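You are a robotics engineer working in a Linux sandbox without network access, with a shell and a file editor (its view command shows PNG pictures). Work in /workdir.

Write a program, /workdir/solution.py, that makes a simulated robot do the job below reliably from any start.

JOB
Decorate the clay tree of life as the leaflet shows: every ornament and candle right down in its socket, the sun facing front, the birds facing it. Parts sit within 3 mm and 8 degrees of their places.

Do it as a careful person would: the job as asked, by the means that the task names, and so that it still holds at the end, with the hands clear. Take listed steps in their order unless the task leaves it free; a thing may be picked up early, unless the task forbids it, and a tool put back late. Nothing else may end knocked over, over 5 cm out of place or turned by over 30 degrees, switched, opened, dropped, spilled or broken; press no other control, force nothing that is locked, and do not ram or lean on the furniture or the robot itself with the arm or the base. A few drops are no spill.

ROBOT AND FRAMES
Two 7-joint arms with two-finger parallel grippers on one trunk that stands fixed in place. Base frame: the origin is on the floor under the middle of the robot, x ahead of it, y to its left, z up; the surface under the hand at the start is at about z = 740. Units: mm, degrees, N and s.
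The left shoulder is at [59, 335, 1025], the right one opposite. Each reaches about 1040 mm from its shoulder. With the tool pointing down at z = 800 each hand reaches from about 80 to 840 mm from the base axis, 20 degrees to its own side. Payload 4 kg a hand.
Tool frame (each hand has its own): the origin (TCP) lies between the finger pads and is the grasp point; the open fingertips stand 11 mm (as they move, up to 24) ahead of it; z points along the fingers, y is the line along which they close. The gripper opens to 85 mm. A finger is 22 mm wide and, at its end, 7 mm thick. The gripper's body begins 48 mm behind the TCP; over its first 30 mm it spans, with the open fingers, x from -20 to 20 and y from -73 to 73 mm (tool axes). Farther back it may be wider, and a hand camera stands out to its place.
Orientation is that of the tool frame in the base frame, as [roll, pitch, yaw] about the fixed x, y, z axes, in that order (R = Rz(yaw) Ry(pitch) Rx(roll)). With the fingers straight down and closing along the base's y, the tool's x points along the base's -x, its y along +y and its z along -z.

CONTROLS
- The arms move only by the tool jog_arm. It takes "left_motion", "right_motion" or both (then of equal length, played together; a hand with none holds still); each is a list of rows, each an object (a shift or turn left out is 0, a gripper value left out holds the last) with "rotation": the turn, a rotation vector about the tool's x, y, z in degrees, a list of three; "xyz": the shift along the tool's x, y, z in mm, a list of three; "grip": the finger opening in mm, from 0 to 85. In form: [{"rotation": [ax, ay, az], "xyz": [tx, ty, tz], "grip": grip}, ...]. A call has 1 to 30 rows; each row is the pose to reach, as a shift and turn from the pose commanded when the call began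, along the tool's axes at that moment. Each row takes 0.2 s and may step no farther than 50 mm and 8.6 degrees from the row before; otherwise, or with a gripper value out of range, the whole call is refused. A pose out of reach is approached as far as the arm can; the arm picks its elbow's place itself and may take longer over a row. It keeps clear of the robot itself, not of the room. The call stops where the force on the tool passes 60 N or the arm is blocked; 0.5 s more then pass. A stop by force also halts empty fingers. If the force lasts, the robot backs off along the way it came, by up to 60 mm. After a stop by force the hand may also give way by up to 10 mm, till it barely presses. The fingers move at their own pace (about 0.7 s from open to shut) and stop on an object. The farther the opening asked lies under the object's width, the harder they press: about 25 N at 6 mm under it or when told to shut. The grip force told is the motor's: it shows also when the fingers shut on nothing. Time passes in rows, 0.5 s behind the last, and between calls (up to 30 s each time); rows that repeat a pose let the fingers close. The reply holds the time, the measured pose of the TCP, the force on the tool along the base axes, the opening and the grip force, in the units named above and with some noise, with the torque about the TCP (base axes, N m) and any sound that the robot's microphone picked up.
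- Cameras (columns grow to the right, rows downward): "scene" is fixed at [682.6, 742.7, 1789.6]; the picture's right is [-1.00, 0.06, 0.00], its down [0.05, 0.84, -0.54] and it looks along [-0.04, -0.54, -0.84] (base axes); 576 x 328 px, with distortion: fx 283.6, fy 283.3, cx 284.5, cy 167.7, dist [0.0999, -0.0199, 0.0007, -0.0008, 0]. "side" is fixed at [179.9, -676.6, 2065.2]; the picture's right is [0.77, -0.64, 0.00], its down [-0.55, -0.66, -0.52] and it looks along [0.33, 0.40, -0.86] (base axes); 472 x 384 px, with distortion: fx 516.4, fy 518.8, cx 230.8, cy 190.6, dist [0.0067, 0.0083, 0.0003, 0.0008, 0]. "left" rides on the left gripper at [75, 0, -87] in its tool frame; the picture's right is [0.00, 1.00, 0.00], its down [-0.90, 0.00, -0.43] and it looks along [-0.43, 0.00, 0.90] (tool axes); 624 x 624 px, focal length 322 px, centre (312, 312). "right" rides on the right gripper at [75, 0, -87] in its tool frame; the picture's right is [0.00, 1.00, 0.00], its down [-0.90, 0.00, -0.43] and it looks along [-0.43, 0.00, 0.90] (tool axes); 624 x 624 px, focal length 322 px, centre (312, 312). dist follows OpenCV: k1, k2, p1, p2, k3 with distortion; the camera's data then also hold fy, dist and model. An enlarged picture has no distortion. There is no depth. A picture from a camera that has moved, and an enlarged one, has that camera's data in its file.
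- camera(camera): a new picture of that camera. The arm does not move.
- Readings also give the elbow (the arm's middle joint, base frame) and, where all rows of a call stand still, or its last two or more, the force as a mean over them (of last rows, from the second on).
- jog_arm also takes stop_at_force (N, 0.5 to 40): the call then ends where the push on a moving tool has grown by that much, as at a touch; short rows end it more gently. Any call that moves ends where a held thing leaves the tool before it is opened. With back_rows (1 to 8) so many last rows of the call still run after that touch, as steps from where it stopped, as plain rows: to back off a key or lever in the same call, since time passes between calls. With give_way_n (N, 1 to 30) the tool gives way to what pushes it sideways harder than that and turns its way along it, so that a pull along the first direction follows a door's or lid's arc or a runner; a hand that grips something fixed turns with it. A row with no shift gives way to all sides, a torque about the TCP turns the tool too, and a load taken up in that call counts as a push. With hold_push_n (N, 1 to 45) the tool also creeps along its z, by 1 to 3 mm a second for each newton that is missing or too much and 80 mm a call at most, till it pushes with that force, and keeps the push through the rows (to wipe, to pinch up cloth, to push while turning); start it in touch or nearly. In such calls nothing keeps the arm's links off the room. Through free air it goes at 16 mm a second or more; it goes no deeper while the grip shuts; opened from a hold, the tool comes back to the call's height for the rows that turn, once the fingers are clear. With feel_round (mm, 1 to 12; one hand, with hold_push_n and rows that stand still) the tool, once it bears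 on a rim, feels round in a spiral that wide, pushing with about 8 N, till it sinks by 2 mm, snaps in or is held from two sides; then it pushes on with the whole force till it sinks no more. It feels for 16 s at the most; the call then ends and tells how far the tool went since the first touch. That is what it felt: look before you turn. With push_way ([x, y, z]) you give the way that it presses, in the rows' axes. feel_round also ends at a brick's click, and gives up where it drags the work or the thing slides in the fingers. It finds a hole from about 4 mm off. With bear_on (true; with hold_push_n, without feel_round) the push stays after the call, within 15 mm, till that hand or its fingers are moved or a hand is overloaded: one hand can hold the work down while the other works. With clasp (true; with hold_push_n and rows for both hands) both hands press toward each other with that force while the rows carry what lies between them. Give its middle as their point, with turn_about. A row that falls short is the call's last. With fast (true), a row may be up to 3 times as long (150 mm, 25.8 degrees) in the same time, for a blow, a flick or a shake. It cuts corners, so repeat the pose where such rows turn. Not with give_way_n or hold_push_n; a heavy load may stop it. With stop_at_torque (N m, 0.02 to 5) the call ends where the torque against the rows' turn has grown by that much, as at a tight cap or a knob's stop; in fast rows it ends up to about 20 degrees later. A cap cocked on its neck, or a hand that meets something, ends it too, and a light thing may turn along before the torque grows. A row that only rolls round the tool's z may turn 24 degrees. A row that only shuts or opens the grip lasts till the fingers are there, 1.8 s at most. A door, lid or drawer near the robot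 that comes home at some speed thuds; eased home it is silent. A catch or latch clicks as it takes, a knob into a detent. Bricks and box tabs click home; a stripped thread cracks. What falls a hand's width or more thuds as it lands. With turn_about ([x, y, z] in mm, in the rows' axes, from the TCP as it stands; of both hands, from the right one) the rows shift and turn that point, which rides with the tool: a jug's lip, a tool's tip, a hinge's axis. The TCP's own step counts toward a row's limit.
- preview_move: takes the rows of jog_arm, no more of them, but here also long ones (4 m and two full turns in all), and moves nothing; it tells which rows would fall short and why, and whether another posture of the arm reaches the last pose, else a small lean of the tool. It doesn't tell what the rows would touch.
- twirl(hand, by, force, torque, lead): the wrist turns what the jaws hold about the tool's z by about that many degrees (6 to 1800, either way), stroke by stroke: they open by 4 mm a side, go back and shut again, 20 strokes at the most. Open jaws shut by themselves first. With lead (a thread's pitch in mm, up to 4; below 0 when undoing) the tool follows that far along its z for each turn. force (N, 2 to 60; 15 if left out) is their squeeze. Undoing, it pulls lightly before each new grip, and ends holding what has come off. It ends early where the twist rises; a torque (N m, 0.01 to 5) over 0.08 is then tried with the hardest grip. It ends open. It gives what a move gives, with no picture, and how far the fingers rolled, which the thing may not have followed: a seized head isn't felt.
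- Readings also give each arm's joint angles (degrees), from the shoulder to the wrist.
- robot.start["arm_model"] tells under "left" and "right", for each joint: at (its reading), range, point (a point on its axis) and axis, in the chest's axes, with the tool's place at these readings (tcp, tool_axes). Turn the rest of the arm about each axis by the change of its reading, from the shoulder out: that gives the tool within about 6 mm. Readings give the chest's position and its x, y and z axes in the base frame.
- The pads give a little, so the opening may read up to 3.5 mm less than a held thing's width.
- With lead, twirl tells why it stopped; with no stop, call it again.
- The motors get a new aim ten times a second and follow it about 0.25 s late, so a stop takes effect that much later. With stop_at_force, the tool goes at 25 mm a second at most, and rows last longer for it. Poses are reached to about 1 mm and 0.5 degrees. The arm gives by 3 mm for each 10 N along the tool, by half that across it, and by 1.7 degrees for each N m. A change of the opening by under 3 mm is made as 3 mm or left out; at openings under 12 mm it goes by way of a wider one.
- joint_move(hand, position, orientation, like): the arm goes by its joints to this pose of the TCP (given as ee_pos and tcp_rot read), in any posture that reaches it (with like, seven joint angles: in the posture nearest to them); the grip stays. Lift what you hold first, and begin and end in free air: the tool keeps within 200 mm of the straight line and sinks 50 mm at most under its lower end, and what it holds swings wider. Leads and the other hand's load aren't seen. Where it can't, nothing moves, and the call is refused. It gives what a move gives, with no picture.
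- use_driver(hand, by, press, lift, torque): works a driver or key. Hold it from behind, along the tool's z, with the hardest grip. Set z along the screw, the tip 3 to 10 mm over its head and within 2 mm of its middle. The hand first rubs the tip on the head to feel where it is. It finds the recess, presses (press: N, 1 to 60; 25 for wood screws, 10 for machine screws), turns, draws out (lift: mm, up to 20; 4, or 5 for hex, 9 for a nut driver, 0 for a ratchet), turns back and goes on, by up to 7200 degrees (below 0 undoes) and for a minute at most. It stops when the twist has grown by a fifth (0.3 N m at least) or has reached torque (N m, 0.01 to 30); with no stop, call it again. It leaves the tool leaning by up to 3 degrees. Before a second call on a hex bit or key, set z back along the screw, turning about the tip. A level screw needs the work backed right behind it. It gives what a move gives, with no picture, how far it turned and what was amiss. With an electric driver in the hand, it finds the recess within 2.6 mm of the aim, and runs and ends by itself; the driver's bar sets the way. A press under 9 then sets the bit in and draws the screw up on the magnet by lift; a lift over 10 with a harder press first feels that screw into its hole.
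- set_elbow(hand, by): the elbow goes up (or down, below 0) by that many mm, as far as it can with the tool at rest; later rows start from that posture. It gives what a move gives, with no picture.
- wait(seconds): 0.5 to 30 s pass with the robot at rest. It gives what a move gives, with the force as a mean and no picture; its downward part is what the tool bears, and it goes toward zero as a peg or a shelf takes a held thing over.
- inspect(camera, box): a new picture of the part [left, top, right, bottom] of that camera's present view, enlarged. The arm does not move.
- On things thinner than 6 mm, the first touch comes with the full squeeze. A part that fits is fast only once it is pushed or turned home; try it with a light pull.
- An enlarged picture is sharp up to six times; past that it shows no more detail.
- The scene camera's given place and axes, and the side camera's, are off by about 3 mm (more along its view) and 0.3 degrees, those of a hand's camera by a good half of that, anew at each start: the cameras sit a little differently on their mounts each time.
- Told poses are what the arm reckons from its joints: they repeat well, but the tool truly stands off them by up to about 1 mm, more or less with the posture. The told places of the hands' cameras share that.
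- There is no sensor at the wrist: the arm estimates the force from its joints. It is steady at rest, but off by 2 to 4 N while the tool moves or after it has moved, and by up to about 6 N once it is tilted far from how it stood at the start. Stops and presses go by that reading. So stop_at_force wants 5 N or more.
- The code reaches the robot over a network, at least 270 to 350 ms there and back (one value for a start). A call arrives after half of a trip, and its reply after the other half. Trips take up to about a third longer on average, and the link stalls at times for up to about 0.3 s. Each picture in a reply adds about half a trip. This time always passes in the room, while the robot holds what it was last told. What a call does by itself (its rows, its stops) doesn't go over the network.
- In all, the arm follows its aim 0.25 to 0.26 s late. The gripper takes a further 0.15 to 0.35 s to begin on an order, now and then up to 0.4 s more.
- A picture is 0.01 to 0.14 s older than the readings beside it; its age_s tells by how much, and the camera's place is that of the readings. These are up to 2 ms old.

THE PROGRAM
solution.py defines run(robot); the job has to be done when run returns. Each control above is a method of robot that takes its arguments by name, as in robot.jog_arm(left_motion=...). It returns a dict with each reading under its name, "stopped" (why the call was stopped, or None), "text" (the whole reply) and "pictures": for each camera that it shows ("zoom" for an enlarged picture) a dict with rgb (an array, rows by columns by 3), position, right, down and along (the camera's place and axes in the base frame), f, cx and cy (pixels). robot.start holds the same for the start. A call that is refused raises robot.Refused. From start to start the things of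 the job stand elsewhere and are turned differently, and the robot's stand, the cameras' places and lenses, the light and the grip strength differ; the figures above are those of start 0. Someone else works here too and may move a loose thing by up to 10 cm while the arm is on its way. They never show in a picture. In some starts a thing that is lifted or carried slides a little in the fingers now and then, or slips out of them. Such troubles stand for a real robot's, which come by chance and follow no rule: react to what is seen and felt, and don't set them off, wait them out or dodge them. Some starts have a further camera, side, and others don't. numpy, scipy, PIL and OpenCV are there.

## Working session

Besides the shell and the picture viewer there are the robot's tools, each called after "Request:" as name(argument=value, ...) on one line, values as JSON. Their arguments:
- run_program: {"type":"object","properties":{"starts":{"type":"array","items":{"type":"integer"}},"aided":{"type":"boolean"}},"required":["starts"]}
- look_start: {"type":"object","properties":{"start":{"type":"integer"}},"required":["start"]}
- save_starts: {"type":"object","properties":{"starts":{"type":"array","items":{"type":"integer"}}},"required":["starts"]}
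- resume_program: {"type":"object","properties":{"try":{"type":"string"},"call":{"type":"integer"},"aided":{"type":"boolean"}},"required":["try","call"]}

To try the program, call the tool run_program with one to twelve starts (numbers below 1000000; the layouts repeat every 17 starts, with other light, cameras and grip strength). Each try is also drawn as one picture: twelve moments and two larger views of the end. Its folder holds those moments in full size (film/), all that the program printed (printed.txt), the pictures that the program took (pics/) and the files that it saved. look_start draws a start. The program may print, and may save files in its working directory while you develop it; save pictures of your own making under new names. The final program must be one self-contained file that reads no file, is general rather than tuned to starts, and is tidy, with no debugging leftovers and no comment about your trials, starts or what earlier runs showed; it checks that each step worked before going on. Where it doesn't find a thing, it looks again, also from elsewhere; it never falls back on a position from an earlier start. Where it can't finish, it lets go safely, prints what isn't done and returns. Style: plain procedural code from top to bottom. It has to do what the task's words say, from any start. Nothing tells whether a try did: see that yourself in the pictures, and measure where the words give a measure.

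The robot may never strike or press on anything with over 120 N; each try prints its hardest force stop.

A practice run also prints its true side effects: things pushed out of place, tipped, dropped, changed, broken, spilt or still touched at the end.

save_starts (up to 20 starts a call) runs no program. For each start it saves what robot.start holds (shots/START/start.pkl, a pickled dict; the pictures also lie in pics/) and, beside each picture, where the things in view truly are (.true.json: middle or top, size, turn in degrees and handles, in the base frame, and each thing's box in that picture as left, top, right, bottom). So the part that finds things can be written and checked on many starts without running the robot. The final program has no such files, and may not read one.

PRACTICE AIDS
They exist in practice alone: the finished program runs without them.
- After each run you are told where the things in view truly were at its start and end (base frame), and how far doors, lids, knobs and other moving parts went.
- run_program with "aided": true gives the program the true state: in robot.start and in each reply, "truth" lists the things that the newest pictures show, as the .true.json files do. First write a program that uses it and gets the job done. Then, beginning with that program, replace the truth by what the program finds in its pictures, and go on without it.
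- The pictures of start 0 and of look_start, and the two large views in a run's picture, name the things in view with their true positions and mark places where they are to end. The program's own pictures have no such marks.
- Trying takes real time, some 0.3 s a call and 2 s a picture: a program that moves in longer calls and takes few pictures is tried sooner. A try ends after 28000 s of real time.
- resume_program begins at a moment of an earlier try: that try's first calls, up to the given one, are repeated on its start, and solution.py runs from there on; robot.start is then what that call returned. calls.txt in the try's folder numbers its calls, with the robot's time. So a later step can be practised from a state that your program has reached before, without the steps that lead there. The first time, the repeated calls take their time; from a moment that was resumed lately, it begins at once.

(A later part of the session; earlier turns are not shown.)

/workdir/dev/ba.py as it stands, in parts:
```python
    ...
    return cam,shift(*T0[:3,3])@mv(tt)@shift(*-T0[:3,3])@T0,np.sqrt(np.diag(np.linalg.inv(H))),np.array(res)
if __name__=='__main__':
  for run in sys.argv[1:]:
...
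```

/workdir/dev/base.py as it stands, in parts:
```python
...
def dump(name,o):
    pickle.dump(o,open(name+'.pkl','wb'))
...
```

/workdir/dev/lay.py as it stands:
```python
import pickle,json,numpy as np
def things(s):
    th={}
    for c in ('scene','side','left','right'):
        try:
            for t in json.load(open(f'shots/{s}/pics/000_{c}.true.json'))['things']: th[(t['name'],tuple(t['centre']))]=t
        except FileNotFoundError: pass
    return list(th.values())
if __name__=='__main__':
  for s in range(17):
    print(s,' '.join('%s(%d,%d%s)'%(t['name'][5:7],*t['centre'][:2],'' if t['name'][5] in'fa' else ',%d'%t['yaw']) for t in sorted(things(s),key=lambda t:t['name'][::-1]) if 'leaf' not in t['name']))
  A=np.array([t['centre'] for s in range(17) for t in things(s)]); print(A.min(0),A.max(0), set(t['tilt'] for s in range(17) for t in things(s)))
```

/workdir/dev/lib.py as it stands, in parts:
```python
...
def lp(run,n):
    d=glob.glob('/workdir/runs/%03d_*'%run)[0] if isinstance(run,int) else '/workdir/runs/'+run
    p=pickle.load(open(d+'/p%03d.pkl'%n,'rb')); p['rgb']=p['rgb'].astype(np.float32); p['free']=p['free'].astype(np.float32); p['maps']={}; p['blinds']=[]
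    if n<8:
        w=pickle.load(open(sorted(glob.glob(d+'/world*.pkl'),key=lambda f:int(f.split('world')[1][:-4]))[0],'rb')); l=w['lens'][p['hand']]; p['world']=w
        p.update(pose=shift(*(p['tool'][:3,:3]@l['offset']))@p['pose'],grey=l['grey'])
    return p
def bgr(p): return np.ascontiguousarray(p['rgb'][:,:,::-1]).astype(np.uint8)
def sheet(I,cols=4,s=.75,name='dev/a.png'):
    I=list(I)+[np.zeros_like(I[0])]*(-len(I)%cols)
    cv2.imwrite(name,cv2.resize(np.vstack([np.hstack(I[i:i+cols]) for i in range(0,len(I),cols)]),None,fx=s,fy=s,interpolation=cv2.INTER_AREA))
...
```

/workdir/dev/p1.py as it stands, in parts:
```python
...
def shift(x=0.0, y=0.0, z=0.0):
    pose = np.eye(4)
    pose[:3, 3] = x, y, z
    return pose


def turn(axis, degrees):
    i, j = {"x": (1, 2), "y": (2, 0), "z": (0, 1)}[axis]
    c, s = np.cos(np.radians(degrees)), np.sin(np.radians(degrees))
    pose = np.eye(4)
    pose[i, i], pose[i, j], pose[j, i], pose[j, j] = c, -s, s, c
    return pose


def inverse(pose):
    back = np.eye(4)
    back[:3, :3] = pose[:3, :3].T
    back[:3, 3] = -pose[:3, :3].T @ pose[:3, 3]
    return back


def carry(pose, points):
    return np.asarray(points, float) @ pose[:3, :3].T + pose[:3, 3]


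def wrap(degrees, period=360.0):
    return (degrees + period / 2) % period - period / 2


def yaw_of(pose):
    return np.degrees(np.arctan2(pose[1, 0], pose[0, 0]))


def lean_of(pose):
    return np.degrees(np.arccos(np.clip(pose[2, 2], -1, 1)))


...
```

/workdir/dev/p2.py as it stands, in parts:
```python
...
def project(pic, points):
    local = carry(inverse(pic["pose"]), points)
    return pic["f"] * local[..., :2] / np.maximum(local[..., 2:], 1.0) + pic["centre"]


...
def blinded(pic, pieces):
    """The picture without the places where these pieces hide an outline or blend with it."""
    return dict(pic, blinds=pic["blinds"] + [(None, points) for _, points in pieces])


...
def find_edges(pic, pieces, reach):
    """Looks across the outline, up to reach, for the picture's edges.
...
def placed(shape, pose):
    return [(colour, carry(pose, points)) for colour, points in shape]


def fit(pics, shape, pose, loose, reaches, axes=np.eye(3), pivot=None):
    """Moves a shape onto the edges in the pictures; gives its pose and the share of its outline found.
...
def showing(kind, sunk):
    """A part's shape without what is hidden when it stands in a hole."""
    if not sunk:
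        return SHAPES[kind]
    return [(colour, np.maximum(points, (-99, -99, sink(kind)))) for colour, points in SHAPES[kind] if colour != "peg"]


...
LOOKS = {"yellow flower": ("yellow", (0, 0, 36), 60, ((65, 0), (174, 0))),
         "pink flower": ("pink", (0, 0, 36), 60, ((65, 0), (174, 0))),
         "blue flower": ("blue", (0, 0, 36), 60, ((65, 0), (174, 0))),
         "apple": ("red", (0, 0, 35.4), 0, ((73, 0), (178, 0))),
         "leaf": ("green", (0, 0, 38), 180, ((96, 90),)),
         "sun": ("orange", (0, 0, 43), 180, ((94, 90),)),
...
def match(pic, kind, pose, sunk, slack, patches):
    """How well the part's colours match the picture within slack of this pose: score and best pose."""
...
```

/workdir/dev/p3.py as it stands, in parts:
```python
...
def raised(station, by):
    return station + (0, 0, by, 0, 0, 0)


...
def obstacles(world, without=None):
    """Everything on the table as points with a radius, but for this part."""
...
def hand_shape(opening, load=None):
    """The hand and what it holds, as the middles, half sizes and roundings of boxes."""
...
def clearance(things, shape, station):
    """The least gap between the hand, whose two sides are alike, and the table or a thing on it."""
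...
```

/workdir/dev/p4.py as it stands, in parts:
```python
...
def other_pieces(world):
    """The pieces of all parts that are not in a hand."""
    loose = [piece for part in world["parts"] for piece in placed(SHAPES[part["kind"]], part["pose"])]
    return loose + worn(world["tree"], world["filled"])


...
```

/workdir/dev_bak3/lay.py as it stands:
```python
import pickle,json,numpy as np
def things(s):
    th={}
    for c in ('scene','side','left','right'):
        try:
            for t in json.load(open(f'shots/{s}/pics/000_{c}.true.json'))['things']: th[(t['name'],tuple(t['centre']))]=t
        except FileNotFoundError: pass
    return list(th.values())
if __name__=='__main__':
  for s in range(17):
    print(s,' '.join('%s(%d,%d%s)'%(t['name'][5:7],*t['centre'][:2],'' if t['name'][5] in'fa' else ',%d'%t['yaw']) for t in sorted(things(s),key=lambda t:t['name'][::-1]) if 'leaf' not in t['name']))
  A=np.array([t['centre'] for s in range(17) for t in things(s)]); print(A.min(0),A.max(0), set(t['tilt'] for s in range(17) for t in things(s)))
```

```bash
cd /workdir && cat > dev/mkh.py <<'E'
# index of in-hand looks with truth
from lib import *
import re
MID={'apple':24,'leaf':30.4,'sun':32.3,'bird':27}
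out=[]
for d in sorted(sum((glob.glob('/workdir/runs/%s_*'%a) for a in sys.argv[1:]),[])):
    run=d.split('/')[-1]; carry_=0
    for l in open(d+'/log.txt'):
        if '> take' in l: carry_+=1
        m=re.search(r'look_in_hand\s+pic(\d+)( True)? ->',l)
        if not m: continue
        p=pickle.load(open(d+'/p%03d.pkl'%int(m[1]),'rb')); load=p['world']['load']; k=load['kind']
        pose=p['tool']@load['held']; c=carry(pose,(0,0,MID.get(k,22.5))); t=None
        if k!='candle':
            t=min((t for t in p['truth'] if t['name'].endswith(k.split()[-1])),key=lambda t:np.linalg.norm(t['centre']-c),default=None)
            if t and np.linalg.norm(t['centre']-c)>30: t=None
        out.append(dict(run=run,n=int(m[1]),sunk=bool(m[2]),carry=carry_,kind=k,held=load['held'],tool=p['tool'],t=t,pivot=load['pivot']))
pickle.dump(out,open('dev/hand.pkl','wb')); print(len(out))
first={}
for o in out:
    if not o['t']: continue
    key=(o['run'],o['carry']); h0=first.setdefault(key,o['held']); pose=o['tool']@h0
    dv=(np.array(o['t']['centre'])-carry(pose,(0,0,MID.get(o['kind'],22.5))))
    dt=o['t']['tilt']-lean_of(pose); dy=wrap(o['t']['yaw']-yaw_of(pose),LOOKS[o['kind']][2] or 1)
    if np.linalg.norm(dv)>2.6 or abs(dt)>4 or abs(dy)>6: print(o['run'][1:],o['n'],'S'*o['sunk'],o['kind'],'d',dv.round(1),'tilt %d vs %.0f'%(o['t']['tilt'],lean_of(pose)),'dyaw %.0f'%dy)
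E
python3 dev/mkh.py 016 017 019
```

```text
924
16_start13 31  yellow flower d [ 0.1 -1.6 -0.3] tilt 0 vs 0 dyaw 26
16_start13 32  yellow flower d [-0.1 -1.2 -0.8] tilt 0 vs 0 dyaw 27
16_start13 33 S yellow flower d [-1.1 -0.4 -0.2] tilt 1 vs 1 dyaw 26
16_start13 51  apple d [0.  1.  0.9] tilt 0 vs 4 dyaw 0
16_start13 52 S apple d [0.5 0.3 1.5] tilt 0 vs 4 dyaw -0
16_start13 70  leaf d [-1.2  4.6  0.9] tilt 0 vs 0 dyaw 0
16_start13 71  leaf d [-1.4  5.1  1.4] tilt 1 vs 1 dyaw 0
16_start13 72 S leaf d [-1.4  5.   1.5] tilt 0 vs 0 dyaw 1
16_start13 75  pink flower d [1.5 3.  0.4] tilt 1 vs 0 dyaw 1
16_start13 76  pink flower d [1.9 3.8 0.6] tilt 1 vs 1 dyaw 0
16_start13 77 S pink flower d [ 2.1  3.1 -0.1] tilt 0 vs 1 dyaw 1
16_start13 80  blue flower d [0.6 3.3 0.8] tilt 1 vs 0 dyaw -2
16_start13 81  blue flower d [0.4 4.2 0.9] tilt 1 vs 0 dyaw -2
16_start13 82 S blue flower d [0.8 3.7 0.3] tilt 0 vs 1 dyaw -2
16_start13 106  bird d [-0.3  2.9 -0.1] tilt 0 vs 0 dyaw 0
16_start13 115  bird d [-1.3  6.  -0.7] tilt 9 vs 0 dyaw -0
16_start13 116  bird d [-1.1  6.5 -0.1] tilt 2 vs 8 dyaw -0
16_start13 117 S bird d [-1.2  6.3  0.2] tilt 3 vs 9 dyaw -0
16_start13 118  bird d [-0.9  5.5 -0. ] tilt 1 vs 12 dyaw 0
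16_start13 119  bird d [-0.1  5.3 -0.2] tilt 0 vs 12 dyaw 0
16_start13 120  bird d [-0.4  5.1  0.2] tilt 0 vs 12 dyaw 0
16_start13 121 S bird d [0.1 5.4 0.6] tilt 0 vs 13 dyaw -0
16_start13 122  bird d [-0.1  5.7 -0.3] tilt 1 vs 12 dyaw -0
16_start13 123 S bird d [-1.2  6.1  0.2] tilt 1 vs 12 dyaw -1
16_start4 34  leaf d [ 0.6 -1.1 -4.8] tilt 1 vs 0 dyaw 1
16_start4 35  leaf d [ 0.4 -1.6 -5.7] tilt 1 vs 2 dyaw 0
16_start4 36 S leaf d [ 0.  -1.2 -5. ] tilt 0 vs 1 dyaw 0
16_start4 64  blue flower d [-0.9 -2.5 -0.3] tilt 0 vs 0 dyaw -0
16_start4 68  pink flower d [ 0.6 -0.9  0.4] tilt 1 vs 0 dyaw 13
16_start4 69  pink flower d [ 0.8 -1.7  0.6] tilt 1 vs 1 dyaw 13
16_start4 70 S pink flower d [ 0.7 -1.5  1.3] tilt 0 vs 1 dyaw 12
16_start4 72  pink flower d [-1.5 -1.2  3.4] tilt 4 vs 0 dyaw -3
16_start4 73  pink flower d [-1.7 -1.2  3.5] tilt 0 vs 4 dyaw -3
16_start4 74 S pink flower d [-1.5 -0.7  3.2] tilt 0 vs 4 dyaw -3
16_start4 77  leaf d [ 0.2  0.7 -3.3] tilt 0 vs 0 dyaw -0
16_start4 78  leaf d [ 0.3  0.5 -3. ] tilt 0 vs 0 dyaw -0
16_start4 79 S leaf d [ 0.9  0.4 -3.2] tilt 0 vs 0 dyaw -0
16_start4 87  bird d [ 2.4  2.8 -1.2] tilt 0 vs 0 dyaw -0
16_start4 88  bird d [ 2.3  2.8 -1.4] tilt 1 vs 1 dyaw -0
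16_start4 89 S bird d [ 3.2  2.6 -1.7] tilt 1 vs 0 dyaw -0
16_start5 9  leaf d [-0.4 -2.5  0.8] tilt 0 vs 0 dyaw 0
16_start5 20  apple d [-2.1  1.6  2.5] tilt 8 vs 1 dyaw -0
16_start5 21 S apple d [-1.9  2.4  2.3] tilt 1 vs 9 dyaw 0
16_start5 70  leaf d [-1.9 -3.9  0.6] tilt 0 vs 0 dyaw 0
16_start5 71  leaf d [-1.3 -3.4  0.5] tilt 2 vs 1 dyaw -0
16_start5 72 S leaf d [-1.3 -4.1  0.8] tilt 1 vs 0 dyaw 0
16_start5 75  leaf d [-1.7 -3.9 -0.5] tilt 1 vs 0 dyaw -0
16_start5 76  leaf d [-2.  -3.3 -1. ] tilt 2 vs 1 dyaw -1
16_start5 77 S leaf d [-1.4 -3.7 -0.9] tilt 1 vs 1 dyaw 0
16_start5 80  pink flower d [-0.8 -3.6  1.7] tilt 15 vs 0 dyaw -19
16_start5 81  pink flower d [-0.3 -4.   0.7] tilt 1 vs 14 dyaw -19
16_start5 82 S pink flower d [-1.  -4.4  1.4] tilt 1 vs 14 dyaw -18
16_start5 85  blue flower d [-2.2 -3.3 -0.3] tilt 1 vs 0 dyaw 0
16_start5 86  blue flower d [-2.  -2.8 -0.6] tilt 0 vs 1 dyaw 1
16_start5 87 S blue flower d [-2.1 -3.3 -0.7] tilt 0 vs 1 dyaw 1
16_start5 96  pink flower d [-0.4 -2.8  0.7] tilt 1 vs 0 dyaw 0
16_start5 100  leaf d [-0.7 -2.3  1.5] tilt 0 vs 0 dyaw -0
16_start5 115  sun d [-0.9 -2.4 -1.5] tilt 2 vs 0 dyaw 0
16_start5 116  sun d [-0.8 -2.3 -1.3] tilt 0 vs 2 dyaw 0
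16_start5 117 S sun d [-0.3 -2.5 -2. ] tilt 1 vs 2 dyaw -0
16_start5 120  bird d [ 1.4 -2.3 -0.9] tilt 1 vs 0 dyaw 0
16_start5 121  bird d [ 1.6 -1.8 -1.6] tilt 1 vs 1 dyaw 0
16_start5 122 S bird d [ 1.5 -1.7 -1.5] tilt 1 vs 1 dyaw 0
16_start5 124  bird d [-1.1 -4.5  0.8] tilt 4 vs 0 dyaw 0
16_start5 125  bird d [-0.7 -5.   1.1] tilt 1 vs 4 dyaw 0
16_start5 126 S bird d [-0.6 -4.8  0.7] tilt 0 vs 5 dyaw 0
16_start6 34  leaf d [-1.6  2.7  1.2] tilt 1 vs 0 dyaw -0
16_start6 35  leaf d [-1.1  2.3  0.8] tilt 0 vs 1 dyaw 1
16_start6 39  leaf d [-1.8  2.5  0.2] tilt 0 vs 0 dyaw -0
16_start6 40  leaf d [-1.9  2.2  0.6] tilt 1 vs 1 dyaw -0
16_start6 41 S leaf d [-2.   1.7  0.5] tilt 0 vs 0 dyaw 0
16_start6 44  pink flower d [ 1.7 -2.3 -0.5] tilt 0 vs 0 dyaw -0
16_start6 45  pink flower d [ 1.9 -2.1  0.2] tilt 0 vs 1 dyaw -1
16_start6 64  leaf d [-1.5  1.7  1.4] tilt 0 vs 0 dyaw -0
16_start6 65  leaf d [-1.8  1.6  1.2] tilt 1 vs 1 dyaw -0
16_start6 74  bird d [-1.4  3.3  0.6] tilt 2 vs 0 dyaw 1
16_start6 75  bird d [-1.7  2.7  0.9] tilt 0 vs 2 dyaw 0
16_start6 76 S bird d [-1.7  2.5  1.7] tilt 0 vs 2 dyaw 1
16_start6 79  sun d [-1.6  1.6  1.4] tilt 1 vs 0 dyaw 1
16_start6 84  bird d [-1.9  4.2 -0.8] tilt 2 vs 0 dyaw 1
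16_start6 85  bird d [-2.2  4.  -0.2] tilt 1 vs 1 dyaw 1
16_start6 86 S bird d [-1.7  3.9 -0.9] tilt 1 vs 1 dyaw 0
16_start9 25  apple d [-1.7 -0.9  1.8] tilt 1 vs 1 dyaw -0
16_start9 29  yellow flower d [ 0.4 -0.2 -0.3] tilt 2 vs 0 dyaw -8
16_start9 30  yellow flower d [-0.1 -0.5 -0.5] tilt 0 vs 1 dyaw -8
16_start9 31 S yellow flower d [-0.1 -0.5 -0.4] tilt 0 vs 1 dyaw -8
16_start9 39  leaf d [ 0.8 -3.6 -0.4] tilt 1 vs 0 dyaw -0
16_start9 40  leaf d [ 0.3 -2.8 -0.6] tilt 1 vs 1 dyaw -0
16_start9 41 S leaf d [ 0.5 -3.4 -0.1] tilt 1 vs 1 dyaw -0
16_start9 70  pink flower d [ 0.6  0.4 -0.3] tilt 1 vs 0 dyaw -7
16_start9 71  pink flower d [ 0.6  0.4 -0.1] tilt 1 vs 0 dyaw -6
16_start9 72 S pink flower d [0.2 0.3 0.2] tilt 0 vs 0 dyaw -6
16_start9 95  bird d [ 0.5 -3.4  0.1] tilt 1 vs 0 dyaw 0
16_start9 96  bird d [ 0.7 -3.  -0.1] tilt 1 vs 1 dyaw -0
16_start9 97 S bird d [ 0.7 -2.9 -0. ] tilt 1 vs 1 dyaw -0
17_start10 10  leaf d [-0.5 -2.6  0.1] tilt 0 vs 0 dyaw -0
17_start10 11  leaf d [-0.7 -3.   0.3] tilt 0 vs 0 dyaw 0
17_start10 12 S leaf d [-0.5 -2.6 -0.2] tilt 1 vs 0 dyaw -0
17_start10 40  leaf d [-0.9 -2.7  0.5] tilt 0 vs 0 dyaw -1
17_start10 41  leaf d [-0.9 -2.4  1. ] tilt 1 vs 1 dyaw -1
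17_start10 46  leaf d [-1.2 -3.1  0.1] tilt 1 vs 0 dyaw -0
17_start10 47  leaf d [-0.9 -2.5  0.1] tilt 2 vs 1 dyaw -0
17_start10 48 S leaf d [-0.7 -3.   0.8] tilt 1 vs 1 dyaw -0
17_start10 58  blue flower d [-2.3 -1.3  1.2] tilt 0 vs 1 dyaw -1
17_start10 76  leaf d [-0.  -2.5  1. ] tilt 0 vs 0 dyaw -0
17_start10 77  leaf d [-0.3 -2.8  1.1] tilt 0 vs 1 dyaw -0
17_start10 78 S leaf d [-0.8 -3.1  0.5] tilt 1 vs 1 dyaw 0
17_start10 88  bird d [ 0.1 -2.9 -0.1] tilt 1 vs 0 dyaw -0
17_start10 89  bird d [ 0.2 -2.8  0.3] tilt 1 vs 0 dyaw 0
17_start10 90 S bird d [-0.5 -2.9  0.4] tilt 0 vs 0 dyaw -0
17_start10 94  sun d [-0.4 -3.2  0.3] tilt 0 vs 0 dyaw 0
17_start10 95  sun d [-0.5 -2.5  0.6] tilt 1 vs 1 dyaw -0
17_start10 96 S sun d [-0.5 -3.4  0.6] tilt 1 vs 1 dyaw 0
17_start11 10  leaf d [-1.3 -2.4  1.3] tilt 0 vs 0 dyaw -1
17_start11 12 S leaf d [-1.1 -2.4  2. ] tilt 3 vs 2 dyaw 0
17_start11 56  leaf d [ 0.8 -2.5 -0.9] tilt 1 vs 0 dyaw 0
17_start11 74  blue flower d [ 2.2 -0.9 -1.7] tilt 1 vs 0 dyaw -0
17_start11 76 S blue flower d [ 2.  -1.3 -1.9] tilt 0 vs 0 dyaw -0
17_start11 110  bird d [ 1.7 -1.3 -2. ] tilt 1 vs 0 dyaw 0
17_start11 112 S bird d [ 1.8 -1.5 -1.7] tilt 1 vs 0 dyaw -0
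17_start12 10  leaf d [ 1.1  0.2 -2.7] tilt 1 vs 0 dyaw -1
17_start12 11  leaf d [ 0.8 -0.5 -3.1] tilt 1 vs 1 dyaw -0
17_start12 12 S leaf d [ 0.3 -0.6 -3. ] tilt 0 vs 1 dyaw -0
17_start12 40  leaf d [-3.   0.2  0.7] tilt 0 vs 0 dyaw -0
17_start12 41  leaf d [-2.9 -0.2  0.5] tilt 1 vs 0 dyaw -0
17_start12 48 S leaf d [-2.7 -0.9  0.7] tilt 1 vs 1 dyaw 0
17_start12 52  pink flower d [-2.8  0.2  0.2] tilt 0 vs 0 dyaw 1
17_start12 54 S pink flower d [-2.6  0.3  0.4] tilt 1 vs 0 dyaw -0
17_start12 105  bird d [-1.4 -1.6 -1.6] tilt 1 vs 0 dyaw -0
17_start14 22  apple d [ 1.5 -0.6  1.8] tilt 6 vs 0 dyaw 0
17_start14 23  apple d [ 1.2 -0.5  1.6] tilt 1 vs 6 dyaw -0
17_start14 24 S apple d [ 1.  -0.2  1.9] tilt 1 vs 6 dyaw -0
17_start14 67  leaf d [ 0.4 -2.4  2. ] tilt 1 vs 0 dyaw -0
17_start14 69 S leaf d [ 0.1 -1.8  2. ] tilt 1 vs 0 dyaw -0
17_start14 73  leaf d [-0.6 -5.3  0.1] tilt 1 vs 0 dyaw -0
17_start14 74  leaf d [-1.1 -5.4  0.6] tilt 1 vs 1 dyaw -0
17_start14 75 S leaf d [-0.4 -4.7  1. ] tilt 1 vs 0 dyaw -0
17_start14 122  sun d [-0.5 -2.7 -0.3] tilt 1 vs 2 dyaw 0
17_start14 123 S sun d [ 0.  -2.7 -0.4] tilt 0 vs 2 dyaw 1
17_start14 127  bird d [-0.8 -2.8 -0.3] tilt 1 vs 0 dyaw -0
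17_start14 128  bird d [-0.  -2.9 -0.4] tilt 0 vs 1 dyaw -1
17_start14 129 S bird d [-0.2 -4.4  0.2] tilt 3 vs 1 dyaw -3
17_start15 18 S yellow flower d [-0.7 -0.5  0.3] tilt 1 vs 1 dyaw 10
17_start15 31  yellow flower d [-0.3 -2.5 -0.8] tilt 1 vs 0 dyaw 0
17_start15 32  yellow flower d [-0.4 -2.6 -1. ] tilt 1 vs 1 dyaw 1
17_start15 33 S yellow flower d [ 0.2 -2.8 -0.9] tilt 0 vs 1 dyaw 1
17_start15 43  apple d [ 1.1 -3.9 -1. ] tilt 1 vs 0 dyaw 0
17_start15 44  apple d [ 0.9 -3.9 -1.5] tilt 1 vs 0 dyaw 0
17_start15 45 S apple d [ 1.6 -3.7 -1.2] tilt 1 vs 0 dyaw -0
17_start15 49  yellow flower d [ 5.6 -2.8 -1.7] tilt 0 vs 1 dyaw 0
17_start15 50  yellow flower d [ 5.1 -2.8 -1.8] tilt 1 vs 0 dyaw 0
17_start15 51 S yellow flower d [ 4.8 -2.6 -1.7] tilt 0 vs 1 dyaw 1
17_start15 55  leaf d [ 4.5 -0.6 -1.9] tilt 1 vs 0 dyaw -1
17_start15 56  leaf d [ 4.1  0.4 -1.3] tilt 0 vs 0 dyaw -1
17_start15 57 S leaf d [ 5.1 -0.4 -1.6] tilt 0 vs 0 dyaw -0
17_start15 77  pink flower d [ 1.5 -1.9 -2.9] tilt 1 vs 0 dyaw -2
17_start15 78  pink flower d [ 2.2 -1.9 -3.4] tilt 0 vs 1 dyaw -2
17_start15 79 S pink flower d [ 1.6 -2.  -3.4] tilt 0 vs 1 dyaw -3
17_start15 114  bird d [-0.   0.1  0.3] tilt 0 vs 4 dyaw 1
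17_start15 125  bird d [-2.4 -1.4 -0.6] tilt 0 vs 0 dyaw -0
17_start15 126  bird d [-2.6 -0.6 -1.4] tilt 1 vs 1 dyaw 0
17_start15 127 S bird d [-2.  -1.2 -1.1] tilt 0 vs 0 dyaw 0
19_start18 10  leaf d [ 0.5  1.3 -2.7] tilt 1 vs 0 dyaw -0
19_start18 11  leaf d [-0.4  1.6 -2.5] tilt 3 vs 1 dyaw -0
19_start18 12 S leaf d [ 0.4  1.1 -3.2] tilt 1 vs 1 dyaw -0
19_start18 22  apple d [-0.3  0.4  0.9] tilt 8 vs 0 dyaw -0
19_start18 23  apple d [-0.4  0.7  0.7] tilt 0 vs 8 dyaw 0
19_start18 24 S apple d [-0.4  0.9  0.5] tilt 1 vs 8 dyaw -0
19_start18 45  leaf d [ 0.3  2.1 -1.6] tilt 1 vs 0 dyaw -0
19_start18 51  leaf d [ 0.7  1.5 -2.7] tilt 2 vs 0 dyaw -0
19_start18 52  leaf d [ 0.5  2.  -2.5] tilt 0 vs 1 dyaw -0
19_start18 53 S leaf d [ 0.3  1.6 -3.1] tilt 1 vs 1 dyaw -0
19_start18 93  bird d [ 1.4 -2.  -1.2] tilt 1 vs 0 dyaw -0
19_start18 94  bird d [ 0.5 -2.2 -1.5] tilt 1 vs 0 dyaw -0
19_start18 95 S bird d [ 1.2 -2.3 -1.7] tilt 1 vs 1 dyaw 0
19_start18 105  bird d [ 3.5 -2.3 -0.2] tilt 0 vs 0 dyaw 0
19_start18 106  bird d [ 3.5 -2.7 -0.6] tilt 0 vs 0 dyaw 0
19_start18 107 S bird d [ 3.  -2.6  0.2] tilt 0 vs 0 dyaw 0
19_start19 41  leaf d [0.8 2.2 1.3] tilt 1 vs 0 dyaw 0
19_start19 71  pink flower d [-2.5  0.9 -0.2] tilt 1 vs 0 dyaw -0
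19_start19 102  bird d [ 0.2  4.1 -0.7] tilt 0 vs 0 dyaw -0
19_start19 103  bird d [-0.   3.1 -1.1] tilt 0 vs 0 dyaw 0
19_start19 104 S bird d [ 0.7  3.5 -0.8] tilt 1 vs 0 dyaw 0
19_start19 114  bird d [-2.9 -2.8 -0.5] tilt 1 vs 0 dyaw 1
19_start19 115  bird d [-2.8 -2.6 -1.2] tilt 1 vs 0 dyaw 0
19_start19 116 S bird d [-2.7 -2.5 -0.8] tilt 1 vs 0 dyaw -0
19_start20 48  apple d [ 0.2 -1.7  2. ] tilt 1 vs 0 dyaw -0
19_start20 49  apple d [-0.2 -2.   1.9] tilt 1 vs 0 dyaw -0
19_start20 50 S apple d [-0.3 -1.8  2.2] tilt 1 vs 0 dyaw -0
19_start20 101  leaf d [-0.9  0.4  0.6] tilt 0 vs 0 dyaw -7
19_start20 102  leaf d [0.  0.1 0.5] tilt 1 vs 1 dyaw -7
19_start20 103 S leaf d [-0.1 -0.2  0.2] tilt 1 vs 1 dyaw -6
19_start20 122  bird d [2.6 0.4 0.8] tilt 0 vs 0 dyaw -0
19_start21 10  leaf d [1.1 0.7 2.3] tilt 0 vs 0 dyaw -0
19_start21 11  leaf d [1.4 0.6 2.2] tilt 0 vs 1 dyaw 0
19_start21 22  apple d [-2.   0.9  1.6] tilt 1 vs 0 dyaw -0
19_start21 41  leaf d [2.5 0.4 1.4] tilt 0 vs 0 dyaw 0
19_start21 42 S leaf d [2.4 0.1 1.5] tilt 0 vs 0 dyaw 0
19_start21 46  leaf d [-2.8 -1.1  1.8] tilt 1 vs 0 dyaw -0
19_start21 47  leaf d [-3.  -1.2  2.3] tilt 1 vs 0 dyaw -1
19_start21 48 S leaf d [-3.  -1.   1.8] tilt 0 vs 0 dyaw -0
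19_start21 66 S blue flower d [-0.8 -2.1  1.9] tilt 0 vs 1 dyaw -0
19_start21 76  leaf d [0.5 1.  2.5] tilt 1 vs 0 dyaw 0
19_start21 77  leaf d [0.9 0.6 2.4] tilt 0 vs 0 dyaw 0
19_start21 78 S leaf d [1.4 0.3 2.4] tilt 0 vs 1 dyaw 1
19_start21 96 S sun d [0.9 0.3 2.5] tilt 1 vs 1 dyaw 1
19_start22 10  leaf d [-2.1  2.2  1. ] tilt 1 vs 0 dyaw -0
19_start22 11  leaf d [-1.3  2.1  1.5] tilt 1 vs 0 dyaw -1
19_start22 12 S leaf d [-2.2  2.4  1.8] tilt 1 vs 1 dyaw -1
19_start22 34  yellow flower d [1.3 0.1 3.6] tilt 2 vs 0 dyaw -1
19_start22 35  yellow flower d [1.6 0.1 3.8] tilt 1 vs 2 dyaw -0
19_start22 36 S yellow flower d [ 1.1 -0.2  3.7] tilt 0 vs 2 dyaw -0
19_start22 53  pink flower d [-0.4  0.1  1.7] tilt 0 vs 0 dyaw -27
19_start22 54  pink flower d [0.1 0.  2. ] tilt 0 vs 0 dyaw -26
19_start22 55 S pink flower d [-0.3  0.4  2.3] tilt 1 vs 0 dyaw -26
19_start22 76 S blue flower d [0.6 1.5 2.1] tilt 1 vs 2 dyaw -7
19_start22 86  pink flower d [-2.4  1.4  1. ] tilt 1 vs 0 dyaw 0
19_start22 88 S pink flower d [-2.1  2.2  0.4] tilt 1 vs 0 dyaw 0
19_start22 92  leaf d [-2.2  2.5  1.2] tilt 0 vs 0 dyaw -1
19_start22 93  leaf d [-1.9  2.3  0.7] tilt 1 vs 1 dyaw 0
19_start22 94 S leaf d [-1.9  2.7  1.3] tilt 1 vs 1 dyaw 0
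19_start22 104  bird d [-0.8  2.9  0.7] tilt 5 vs 0 dyaw 1
19_start22 105  bird d [-1.3  2.7  0.7] tilt 0 vs 5 dyaw 1
19_start22 106 S bird d [-0.7  2.9  1.5] tilt 0 vs 5 dyaw 1
19_start22 110  sun d [-1.8  1.5 -1.8] tilt 2 vs 0 dyaw -0
```

```bash
cd /workdir && cat > dev/v5.py <<'E'
from lib import *
def show(run,n,sunk=False,held=None):
    p=lp(run,n); w=p['world']; load=w['load']; shape=showing(load['kind'],sunk); tool=p['tool']
    q=blinded(p,[x for x in other_pieces(w) if x[0] in dict(shape)])
    pose,s=fit([q],shape,tool@(load['held'] if held is None else held),(1.5,.6,1.2,1.5,2,2),(2.5,1.5,1,.6),axes=tool[:3,:3],pivot=load['pivot'])
    e=find_edges(q,placed(shape,pose),.6); im=bgr(p)
    for r,px in zip(e,project(p,e[:,:3])):
        col=(0,0,255) if r[7]<.2 else (255,0,0) if abs(r[6])>.3 else (0,255,0)
        cv2.circle(im,(int(px[0]*16),int(px[1]*16)),24,col,-1,cv2.LINE_AA,4)
    cv2.putText(im,'%s %d %.2f'%(run,n,s),(5,20),0,.6,(0,255,255),2); return im
if __name__=='__main__':
    sheet([show(a.split(':')[0],int(a.split(':')[1]),a.endswith(':S')) for a in sys.argv[1:]],3,.68)
E
cd dev && python3 - <<'E'
import os; os.chdir('/workdir')
import sys; sys.path.insert(0,'dev')
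from v5 import *
sheet([show('019_start19',83),show('016_start5',115),show('019_start17',110),show('019_start18',99),show('017_start10',102,True),show('017_start11',106,True)],3,.68)
E
```

```text
(no output)
```

View /workdir/dev/a.png

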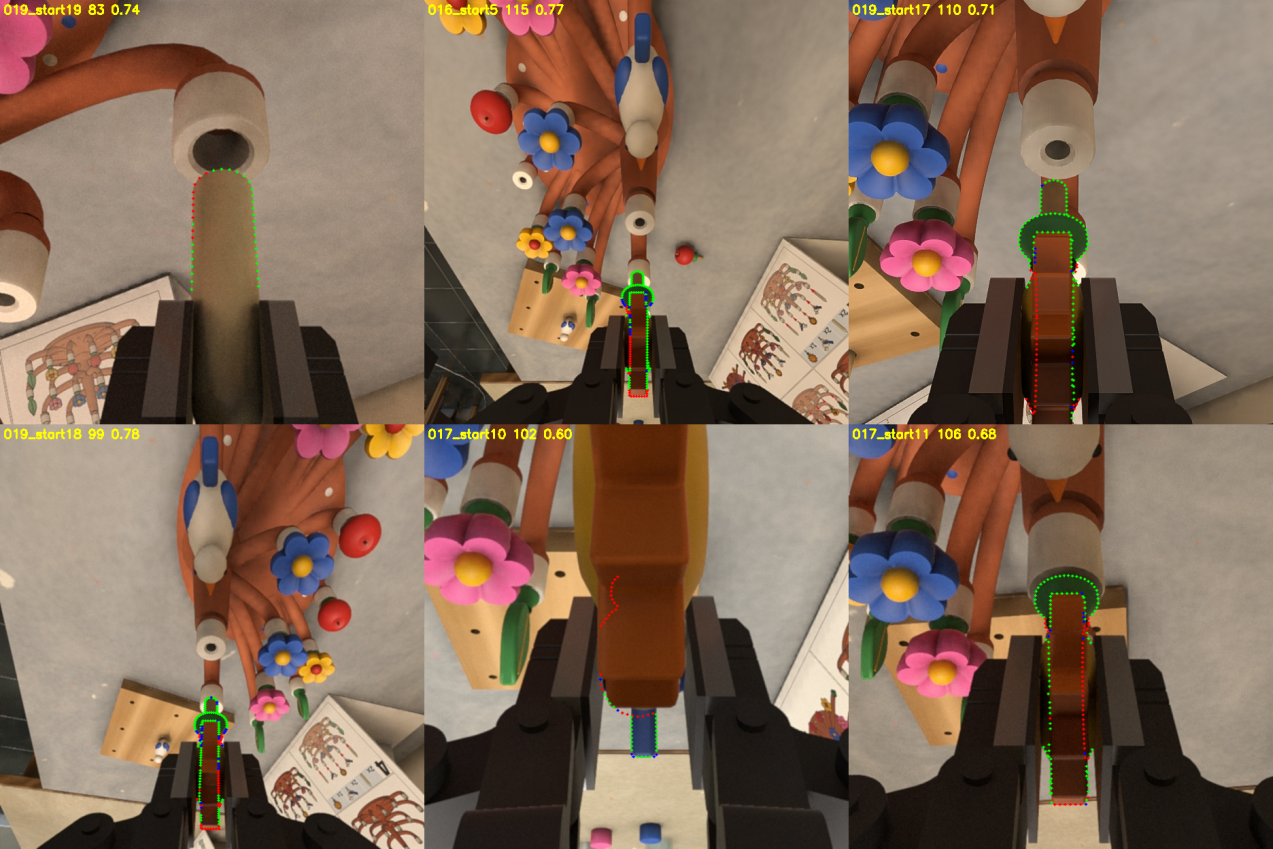

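```bash
cd /workdir && n=$(grep -n "take .*leaf w24 c13.6" runs/019_start17/log.txt | head -1 | cut -d: -f1); sed -n "$((n-1)),$((n+125))p" runs/019_start17/log.txt | grep -v "fit \|look_at_holder" | cut -c1-150 | awk '/> fill/{exit} {print}' | sed -E 's/ +/ /g; s/: the force.*//; s/w 24.0 gf [0-9.]+//'; python3 - <<'E'
import sys; sys.path.insert(0,'dev')
from v5 import *
H=pickle.load(open('dev/hand.pkl','rb'))
print([(o['n'],o['t']['centre'],o['t']['tilt']) for o in H if o['run']=='019_start17' and 76<=o['n']<=82])
sheet([show('019_start17',n,s) for n,s in((76,0),(77,0),(78,1),(79,0),(80,1),(82,1))],3,.6)
E
```

```text
 look_at_part (pic74) leaf T(840.9 -179.7 748.1 y71.8 l0.3) sunk1 sc0.91 -> True from leaf T(841.7 -181.6 746.3 y71.0 l0.2) sunk1 sc0.79
 > take way(right leaf w24 c13.6 pick[836.7 -180.0 799.5 -19.0 21.9 0.2] to socket10) pic74
 #299 t589 jog 13 [836.0 -177.7 801.5] F [-0.7 -0.4 1.1] w 37.6 gf 0.0 
 look_at_part (pic74, pic75) leaf T(841.7 -179.9 746.8 y71.8 l0.4) sunk1 sc0.87 -> True from leaf T(840.9 -179.7 748.1 y71.8 l0.3) sunk1 sc0.91
 #301 t591 jog 4 [837.8 -178.0 799.5] F [-1.4 0.1 -0.3] w 37.6 gf 0.0 
 #302 t593 jog 1 [837.8 -178.0 800.0] F [-1.5 0.1 -0.1]  
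 take -> True
 > set_in_hole socket10 [519.9 205.6 876.7 46.1 21.8 -0.3]
 glide right [519.9 205.6 937.7 46.1 21.8 -0.3] None -> True [44.7 45.1 -11.4 63.9 13.4 50.6 168.4]
 look_in_hand pic76 -> True leaf held T(15.2 0.3 51.3 y90.1 l158.2)
 look_in_hand pic77 -> True leaf held T(15.4 0.3 50.9 y90.0 l158.4)
 #311 t612 jog 14 [519.9 206.9 892.9] F [-1.6 0.5 1.1]  stopped in row 11 (right hand)
 look_in_hand pic78 True -> True leaf held T(15.6 0.3 51.1 y90.1 l157.6)
 look_in_hand pic79 -> True leaf held T(15.5 0.3 50.6 y90.1 l158.4)
 #317 t622 jog 14 [520.2 206.8 892.6] F [-1.4 0.5 0.9]  stopped in row 11 (right hand)
 look_in_hand pic80 True -> True leaf held T(15.7 0.3 51.1 y90.1 l157.4)
 look_in_hand pic81 -> True leaf held T(15.6 0.3 50.6 y90.2 l158.2)
 #323 t631 jog 14 [522.2 207.7 894.2] F [-1.6 0.2 2.0]  stopped in row 10 (right hand)
 look_in_hand pic82 True -> True leaf held T(15.8 0.3 51.0 y90.3 l157.3)
 look_in_hand pic83 -> True leaf held T(15.7 0.3 50.6 y90.4 l158.1)
 #329 t642 jog 14 [518.8 205.4 891.8] F [-1.6 2.9 2.0]  stopped in row 14 (right hand)
 look_in_hand pic84 True -> True leaf held T(15.7 0.3 51.1 y90.4 l157.3)
 set_in_hole -> None
 > set_in_hole socket10 [519.5 205.2 876.8 46.8 22.6 -0.5]
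 glide right [519.5 205.2 937.8 46.8 22.6 -0.5] None -> True [42.1 44.9 -16.7 65.6 19.1 49.1 165.2]
 look_in_hand pic85 -> True leaf held T(15.5 0.3 51.3 y90.5 l157.4)
 look_in_hand pic86 -> True leaf held T(15.6 0.3 50.7 y90.4 l158.1)
 #339 t658 jog 14 [519.9 206.1 891.6] F [-0.5 -1.2 3.6]  stopped in row 10 (right hand)
 look_in_hand pic87 True -> True leaf held T(15.8 0.3 51.1 y90.4 l157.2)
 look_in_hand pic88 -> True leaf held T(15.7 0.3 50.6 y90.4 l158.1)
 #345 t667 jog 14 [520.7 207.7 893.9] F [-2.3 -0.9 3.4]  stopped in row 8 (right hand)
 look_in_hand pic89 True -> True leaf held T(15.6 0.3 51.0 y90.2 l157.7)
 look_in_hand pic90 -> True leaf held T(15.7 0.3 50.6 y90.3 l158.1)
 #351 t677 jog 14 [520.5 207.0 893.5] F [-2.0 0.5 0.3]  stopped in row 11 (right hand)
 look_in_hand pic91 True -> True leaf held T(15.7 0.3 50.9 y90.0 l157.6)
 look_in_hand pic92 -> True leaf held T(15.7 0.3 50.5 y90.1 l158.1)
 #357 t688 jog 14 [518.8 205.3 889.8] F [-0.9 2.0 2.1]  
 #358 t690 jog 6 [518.9 205.3 881.2] F [0.6 1.6 2.1]  
 look_in_hand pic93 True -> True leaf held T(15.8 0.3 51.0 y90.2 l157.4)
 #360 t692 jog 1 [518.4 204.9 880.3] F [-1.1 0.4 1.0] w 38.4 gf 0.2 
 set_in_hole -> T(651.6 102.3 740.7 y-43.7 l0.3)
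 check_seat (pic94) T(651.6 102.3 740.7 y-43.7 l0.3) 10 -> (leaf T(523.6 208.8 825.8 y-43.5 l0.3) sunk1 sc0.92, True)
fill -> True
[(76, [524.0, 209.0, 913.0], 0), (77, [525.0, 210.0, 881.0], 0), (78, [524.0, 211.0, 869.0], 1), (79, [525.0, 210.0, 882.0], 1), (80, [524.0, 211.0, 869.0], 0), (81, [525.0, 211.0, 882.0], 1), (82, [527.0, 211.0, 870.0], 0)]
```

View /workdir/dev/a.png

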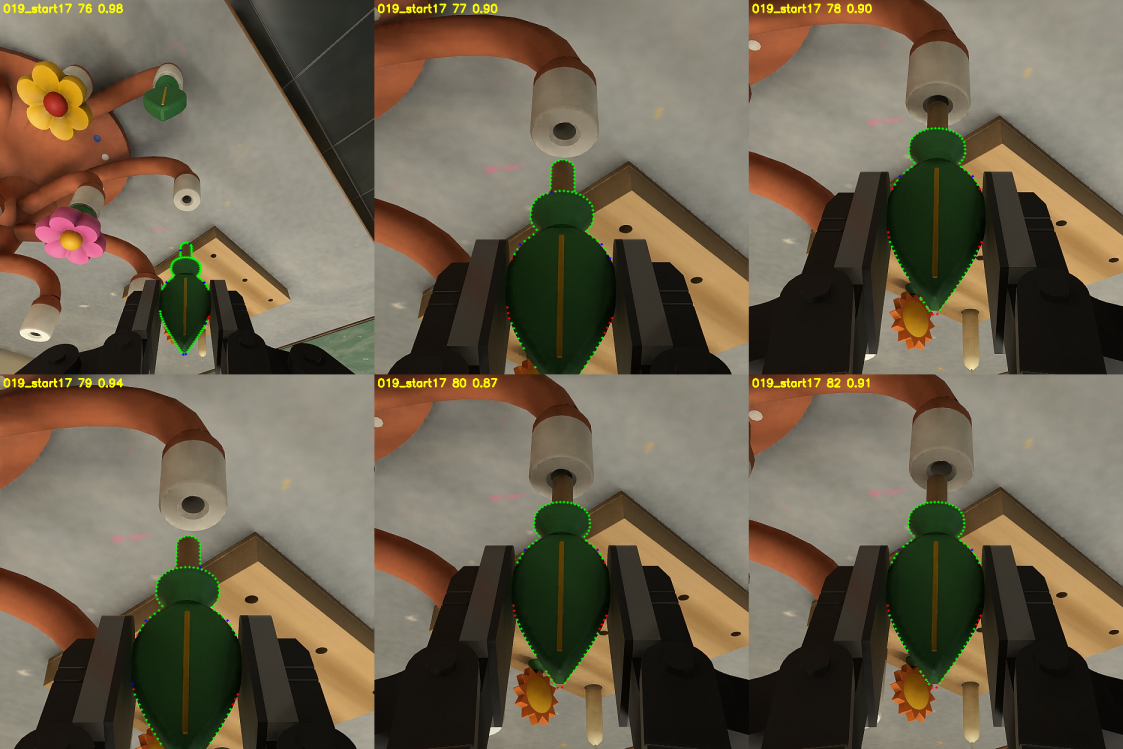

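```bash
cd /workdir && grep -A8 "> nudge" runs/019_start19/log.txt | grep -v "approach\|survey\|fill\|nudge ->\|\[410.0" | cut -c1-170 | sed -E 's/ +/ /g' | head -24; ls runs/019_start19/world*; cat dev/t13.py | head -30
```

```text
 > nudge candle T(738.4 -29.2 747.3 y139.9 l88.1) sunk0 sc0.72
 glide left [678.6 55.6 819.4 255.0 45.0 0.0] 14.00 -> True [11.8 70.0 19.8 46.1 -62.4 85.8 -60.5]
 #476 t919 jog 14 [678.1 54.9 768.9] F [1.8 0.5 1.3] w 14.0 gf 0.1 
 #477 t923 jog 17 [706.5 7.7 770.6] F [-0.7 2.4 1.4] w 14.0 gf 0.6 
--
 > nudge candle T(743.9 -38.8 748.5 y142.1 l88.0) sunk0 sc0.63
 glide left [684.2 46.1 819.4 255.0 45.0 0.0] 14.00 -> True [6.8 70.4 2.8 43.4 -47.8 80.0 -66.0]
 #513 t1010 jog 14 [683.7 46.4 768.4] F [2.3 0.0 1.2] w 14.0 gf 0.2 
 #514 t1015 jog 18 [711.9 -1.4 771.0] F [0.4 2.3 1.9] w 14.0 gf 0.4 
--
 > nudge candle T(750.0 -45.8 745.8 y145.9 l86.8) sunk0 sc0.55
 glide left [689.0 37.0 819.4 255.0 45.0 0.0] 14.00 -> False [-21.7 2.7 -1.9 100.2 2.8 67.6 165.9]
 > rearrange left [689.0 37.0 819.4 255.0 45.0 0.0]
 rearrange -> None [3.2 60.7 -29.1 16.0 -20.4 103.3 -97.9]
 glide left [689.0 37.0 819.4 255.0 45.0 0.0] 14.00 -> True [-1.2 74.3 -28.5 40.1 -17.9 74.2 -77.8]
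 #551 t1110 jog 13 [688.8 37.2 769.4] F [1.9 1.1 0.3] w 13.6 gf 0.0 
--
 > nudge candle T(755.7 -56.2 743.9 y143.5 l85.5) sunk0 sc0.51
 #585 t1187 jog 1 [410.8 470.5 1070.2] F [1.4 0.4 -1.4] w 85.2 gf 0.1 
 glide left [640.0 400.0 1050.0 18.4 10.0 0.0] None -> True [-10.3 31.6 -8.4 63.8 6.9 75.0 164.1]
 glide left [640.0 130.0 1050.0 -7.5 10.0 0.0] None -> True [13.4 37.0 -15.0 55.5 12.5 79.1 161.6]
 glide left [420.0 140.0 1070.0 -16.6 10.0 0.0] None -> True [11.0 7.6 -21.1 95.3 5.7 68.1 163.0]
--
 > nudge candle T(756.0 -56.1 743.9 y141.2 l85.2) sunk0 sc0.54
runs/019_start19/world126.pkl
runs/019_start19/world134.pkl
runs/019_start19/world142.pkl
runs/019_start19/world150.pkl
runs/019_start19/world158.pkl
runs/019_start19/world166.pkl
runs/019_start19/world174.pkl
runs/019_start19/world8.pkl
runs/019_start19/world94.pkl
from lib import *
import collections
w=pickle.load(open(sys.argv[1],'rb')); w.update(failed=[],load=None); kind=sys.argv[2]
p=[p for p in w['parts'] if p['kind']==kind and lean_of(p['pose'])>20][0]; print(head_of(p),p['pose'][:3,2],'leaflet',w['leaflet'][:2,3],yaw_of(w['leaflet']), 'on table',on_table(w['table'],head_of(p)))
things=obstacles(w,p); R=[]
for hand in SIDES:
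  for h in grips(kind,p['pose'],p['pose']):
    pose=p['pose']@h['grip']; b=wrist_of(w,hand,pose)[1]
    for tw in (150,205):
        s=station_of(pose,b+SIDES[hand]*tw)
        if abs(s[5])>26 or abs(s[4])>72: continue
        vis=[s,raised(s,30),backed(s,25),within_reach(w,hand,backed(s,LOOK_BACK))]
        R.append((min(clearance(things,hand_shape(h['width']+14),v) for v in vis),min(spare_reach(w,hand,v) for v in vis[:3]),hand,s.round()))
R=[r for r in R if r[1]>-15]
for r in sorted(R,key=lambda r:-r[0])[:8]: print('%.1f %.1f'%r[:2],*r[2:])
print(len(strokes(w,p)))
```

```bash
cd /workdir && python3 - <<'E'
import sys; sys.path.insert(0,'dev')
from lib import *
w=pickle.load(open('runs/019_start19/world94.pkl','rb')); w.update(failed=[],load=None)
w2=pickle.load(open('runs/019_start19/world126.pkl','rb'))
w['filled']=w2['filled']; w['parts']=[p for p in w['parts'] if p['kind']=='candle' and not p['sunk']]
print(w['filled']); p=w['parts'][0]
things=obstacles(w,p)
a=np.array([678.6,55.6,769.4,255,45,0]); b=a+(28,-48.5,0,0,0,0)
for nm,s0,s1 in(('down',raised(a,50),a),('stroke',a,b),('up',(4*b+a)/5,raised((4*b+a)/5,50))):
    print(nm,[round(clearance(things,hand_shape(14),s),1) for s in np.linspace(s0,s1,8)])
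E
sed -n '/#476 t919/,+8p' runs/019_start19/log.txt | cut -c1-150; ls runs/019_start19/film
```

```text
{0, 1, 2, 3, 4, 5, 6, 7, 8, 9, 10, 11, 12, 13, 14, 15}
down [np.float64(22.1), np.float64(22.2), np.float64(22.0), np.float64(21.9), np.float64(20.1), np.float64(16.4), np.float64(14.2), np.float64(8.4)]
stroke [np.float64(8.4), np.float64(8.4), np.float64(8.4), np.float64(8.4), np.float64(8.4), np.float64(8.4), np.float64(8.4), np.float64(8.4)]
up [np.float64(8.4), np.float64(9.6), np.float64(9.5), np.float64(9.6), np.float64(10.2), np.float64(13.6), np.float64(11.7), np.float64(8.1)]
    #476 t919 jog 14 [678.1 54.9 768.9] F [1.8 0.5 1.3] w 14.0 gf 0.1 
    #477 t923 jog 17 [706.5 7.7 770.6] F [-0.7 2.4 1.4] w 14.0 gf 0.6 
 nudge -> None
fill -> False
> survey 
 glide  left [410.0 470.0 1070.0 33.2 10.0 0.0] None -> False [12.6 74.7 17.7 34.4 -61.8 86.0 -68.8]
 > rearrange  left [410.0 470.0 1070.0 33.2 10.0 0.0]
    #480 t940 jog 13 [664.0 23.9 1099.4] F [2.8 -0.4 -1.0] w 14.0 gf 0.0 
 rearrange -> None [-23.9 1.8 -3.9 95.6 2.4 72.9 166.2]
00_0s.png
01_39s.png
02_104s.png
03_152s.png
04_220s.png
05_305s.png
06_477s.png
07_663s.png
08_824s.png
09_966s.png
10_1191s.png
11_1329s.png
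```

```bash
cd /workdir && cat > dev/hb.py <<'E'
from lib import *
import multiprocessing as mp, random
cv2.setNumThreads(1)
H=pickle.load(open('dev/hand.pkl','rb')); random.seed(1); random.shuffle(H)
sel=[]
for k,n in (('candle',60),('sun',40),('bird',40),('leaf',30),('apple',20),('pink flower',20)):
    sel+=[o for o in H if o['kind']==k and not (o['run']=='019_start19' and o['n']==84)][:n]
sel+=[o for o in H if (o['run'],o['n']) in(('019_start19',83),('016_start5',115),('019_start17',110),('019_start18',99),('017_start10',102),('017_start11',106),('016_start13',110)) and all(o is not s for s in sel)]
def job(o):
    p=lp(o['run'],o['n']); w=p['world']; load=w['load']; sunk=o['sunk']; shape=showing(load['kind'],sunk); tool=p['tool']
    q=blinded(p,[x for x in other_pieces(w) if x[0] in dict(shape)])
    def attempt(start,loose,reaches):
        pose,s=fit([q],shape,tool@start,loose,reaches,axes=tool[:3,:3],pivot=load['pivot'])
        e=find_edges(q,placed(shape,pose),1.0)
        soft=np.mean(np.minimum(e[:,7]/.4,1)*np.exp(-.5*(e[:,6]/np.hypot(.25,.5*e[:,8]))**2)) if len(e) else 0
        return inverse(tool)@pose,s,soft,len(e),match(q,load['kind'],pose,sunk,1,{})[0]
    A=((1.5,.6,1.2,1.5,2,2),(2.5,1.5,1,.6)); ref=attempt(load['held'],*A); res=[]
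    rnd=random.Random(o['n'])
    for pitch0,sag0 in ((0,0),(0,rnd.choice((5,10))),(rnd.choice((-22,-12,12,22)),0),(rnd.choice((-8,8)),3)):
        m=carry(ref[0],load['pivot']); prior=load['held'] if not(pitch0 or sag0) else shift(*(m+sag0*tool[2,:3]))@turn('y',pitch0)@shift(*-m)@ref[0]
        at=[attempt(prior,*A)]; m=carry(prior,load['pivot'])
        for pitch,sag in product((0,-12,12,-25,25),(0,4,9)):
            at.append(attempt(shift(*(m-sag*tool[2,:3]))@turn('y',pitch)@shift(*-m)@prior,(4,.8,4,2,10,2),(4,3,2,1.2,.8,.6)))
        res.append(((pitch0,sag0),prior,at))
    return dict(o,ref=ref,res=res,wide=p['f']<600)
if __name__=='__main__':
    with mp.Pool(2) as P: R=P.map(job,sel,4)
    pickle.dump(R,open('dev/hb.pkl','wb')); print(len(R))
E
time OMP_NUM_THREADS=1 OPENBLAS_NUM_THREADS=1 python3 dev/hb.py
```

```text
213
real	2m49.501s
user	5m28.362s
sys	0m1.331s
```

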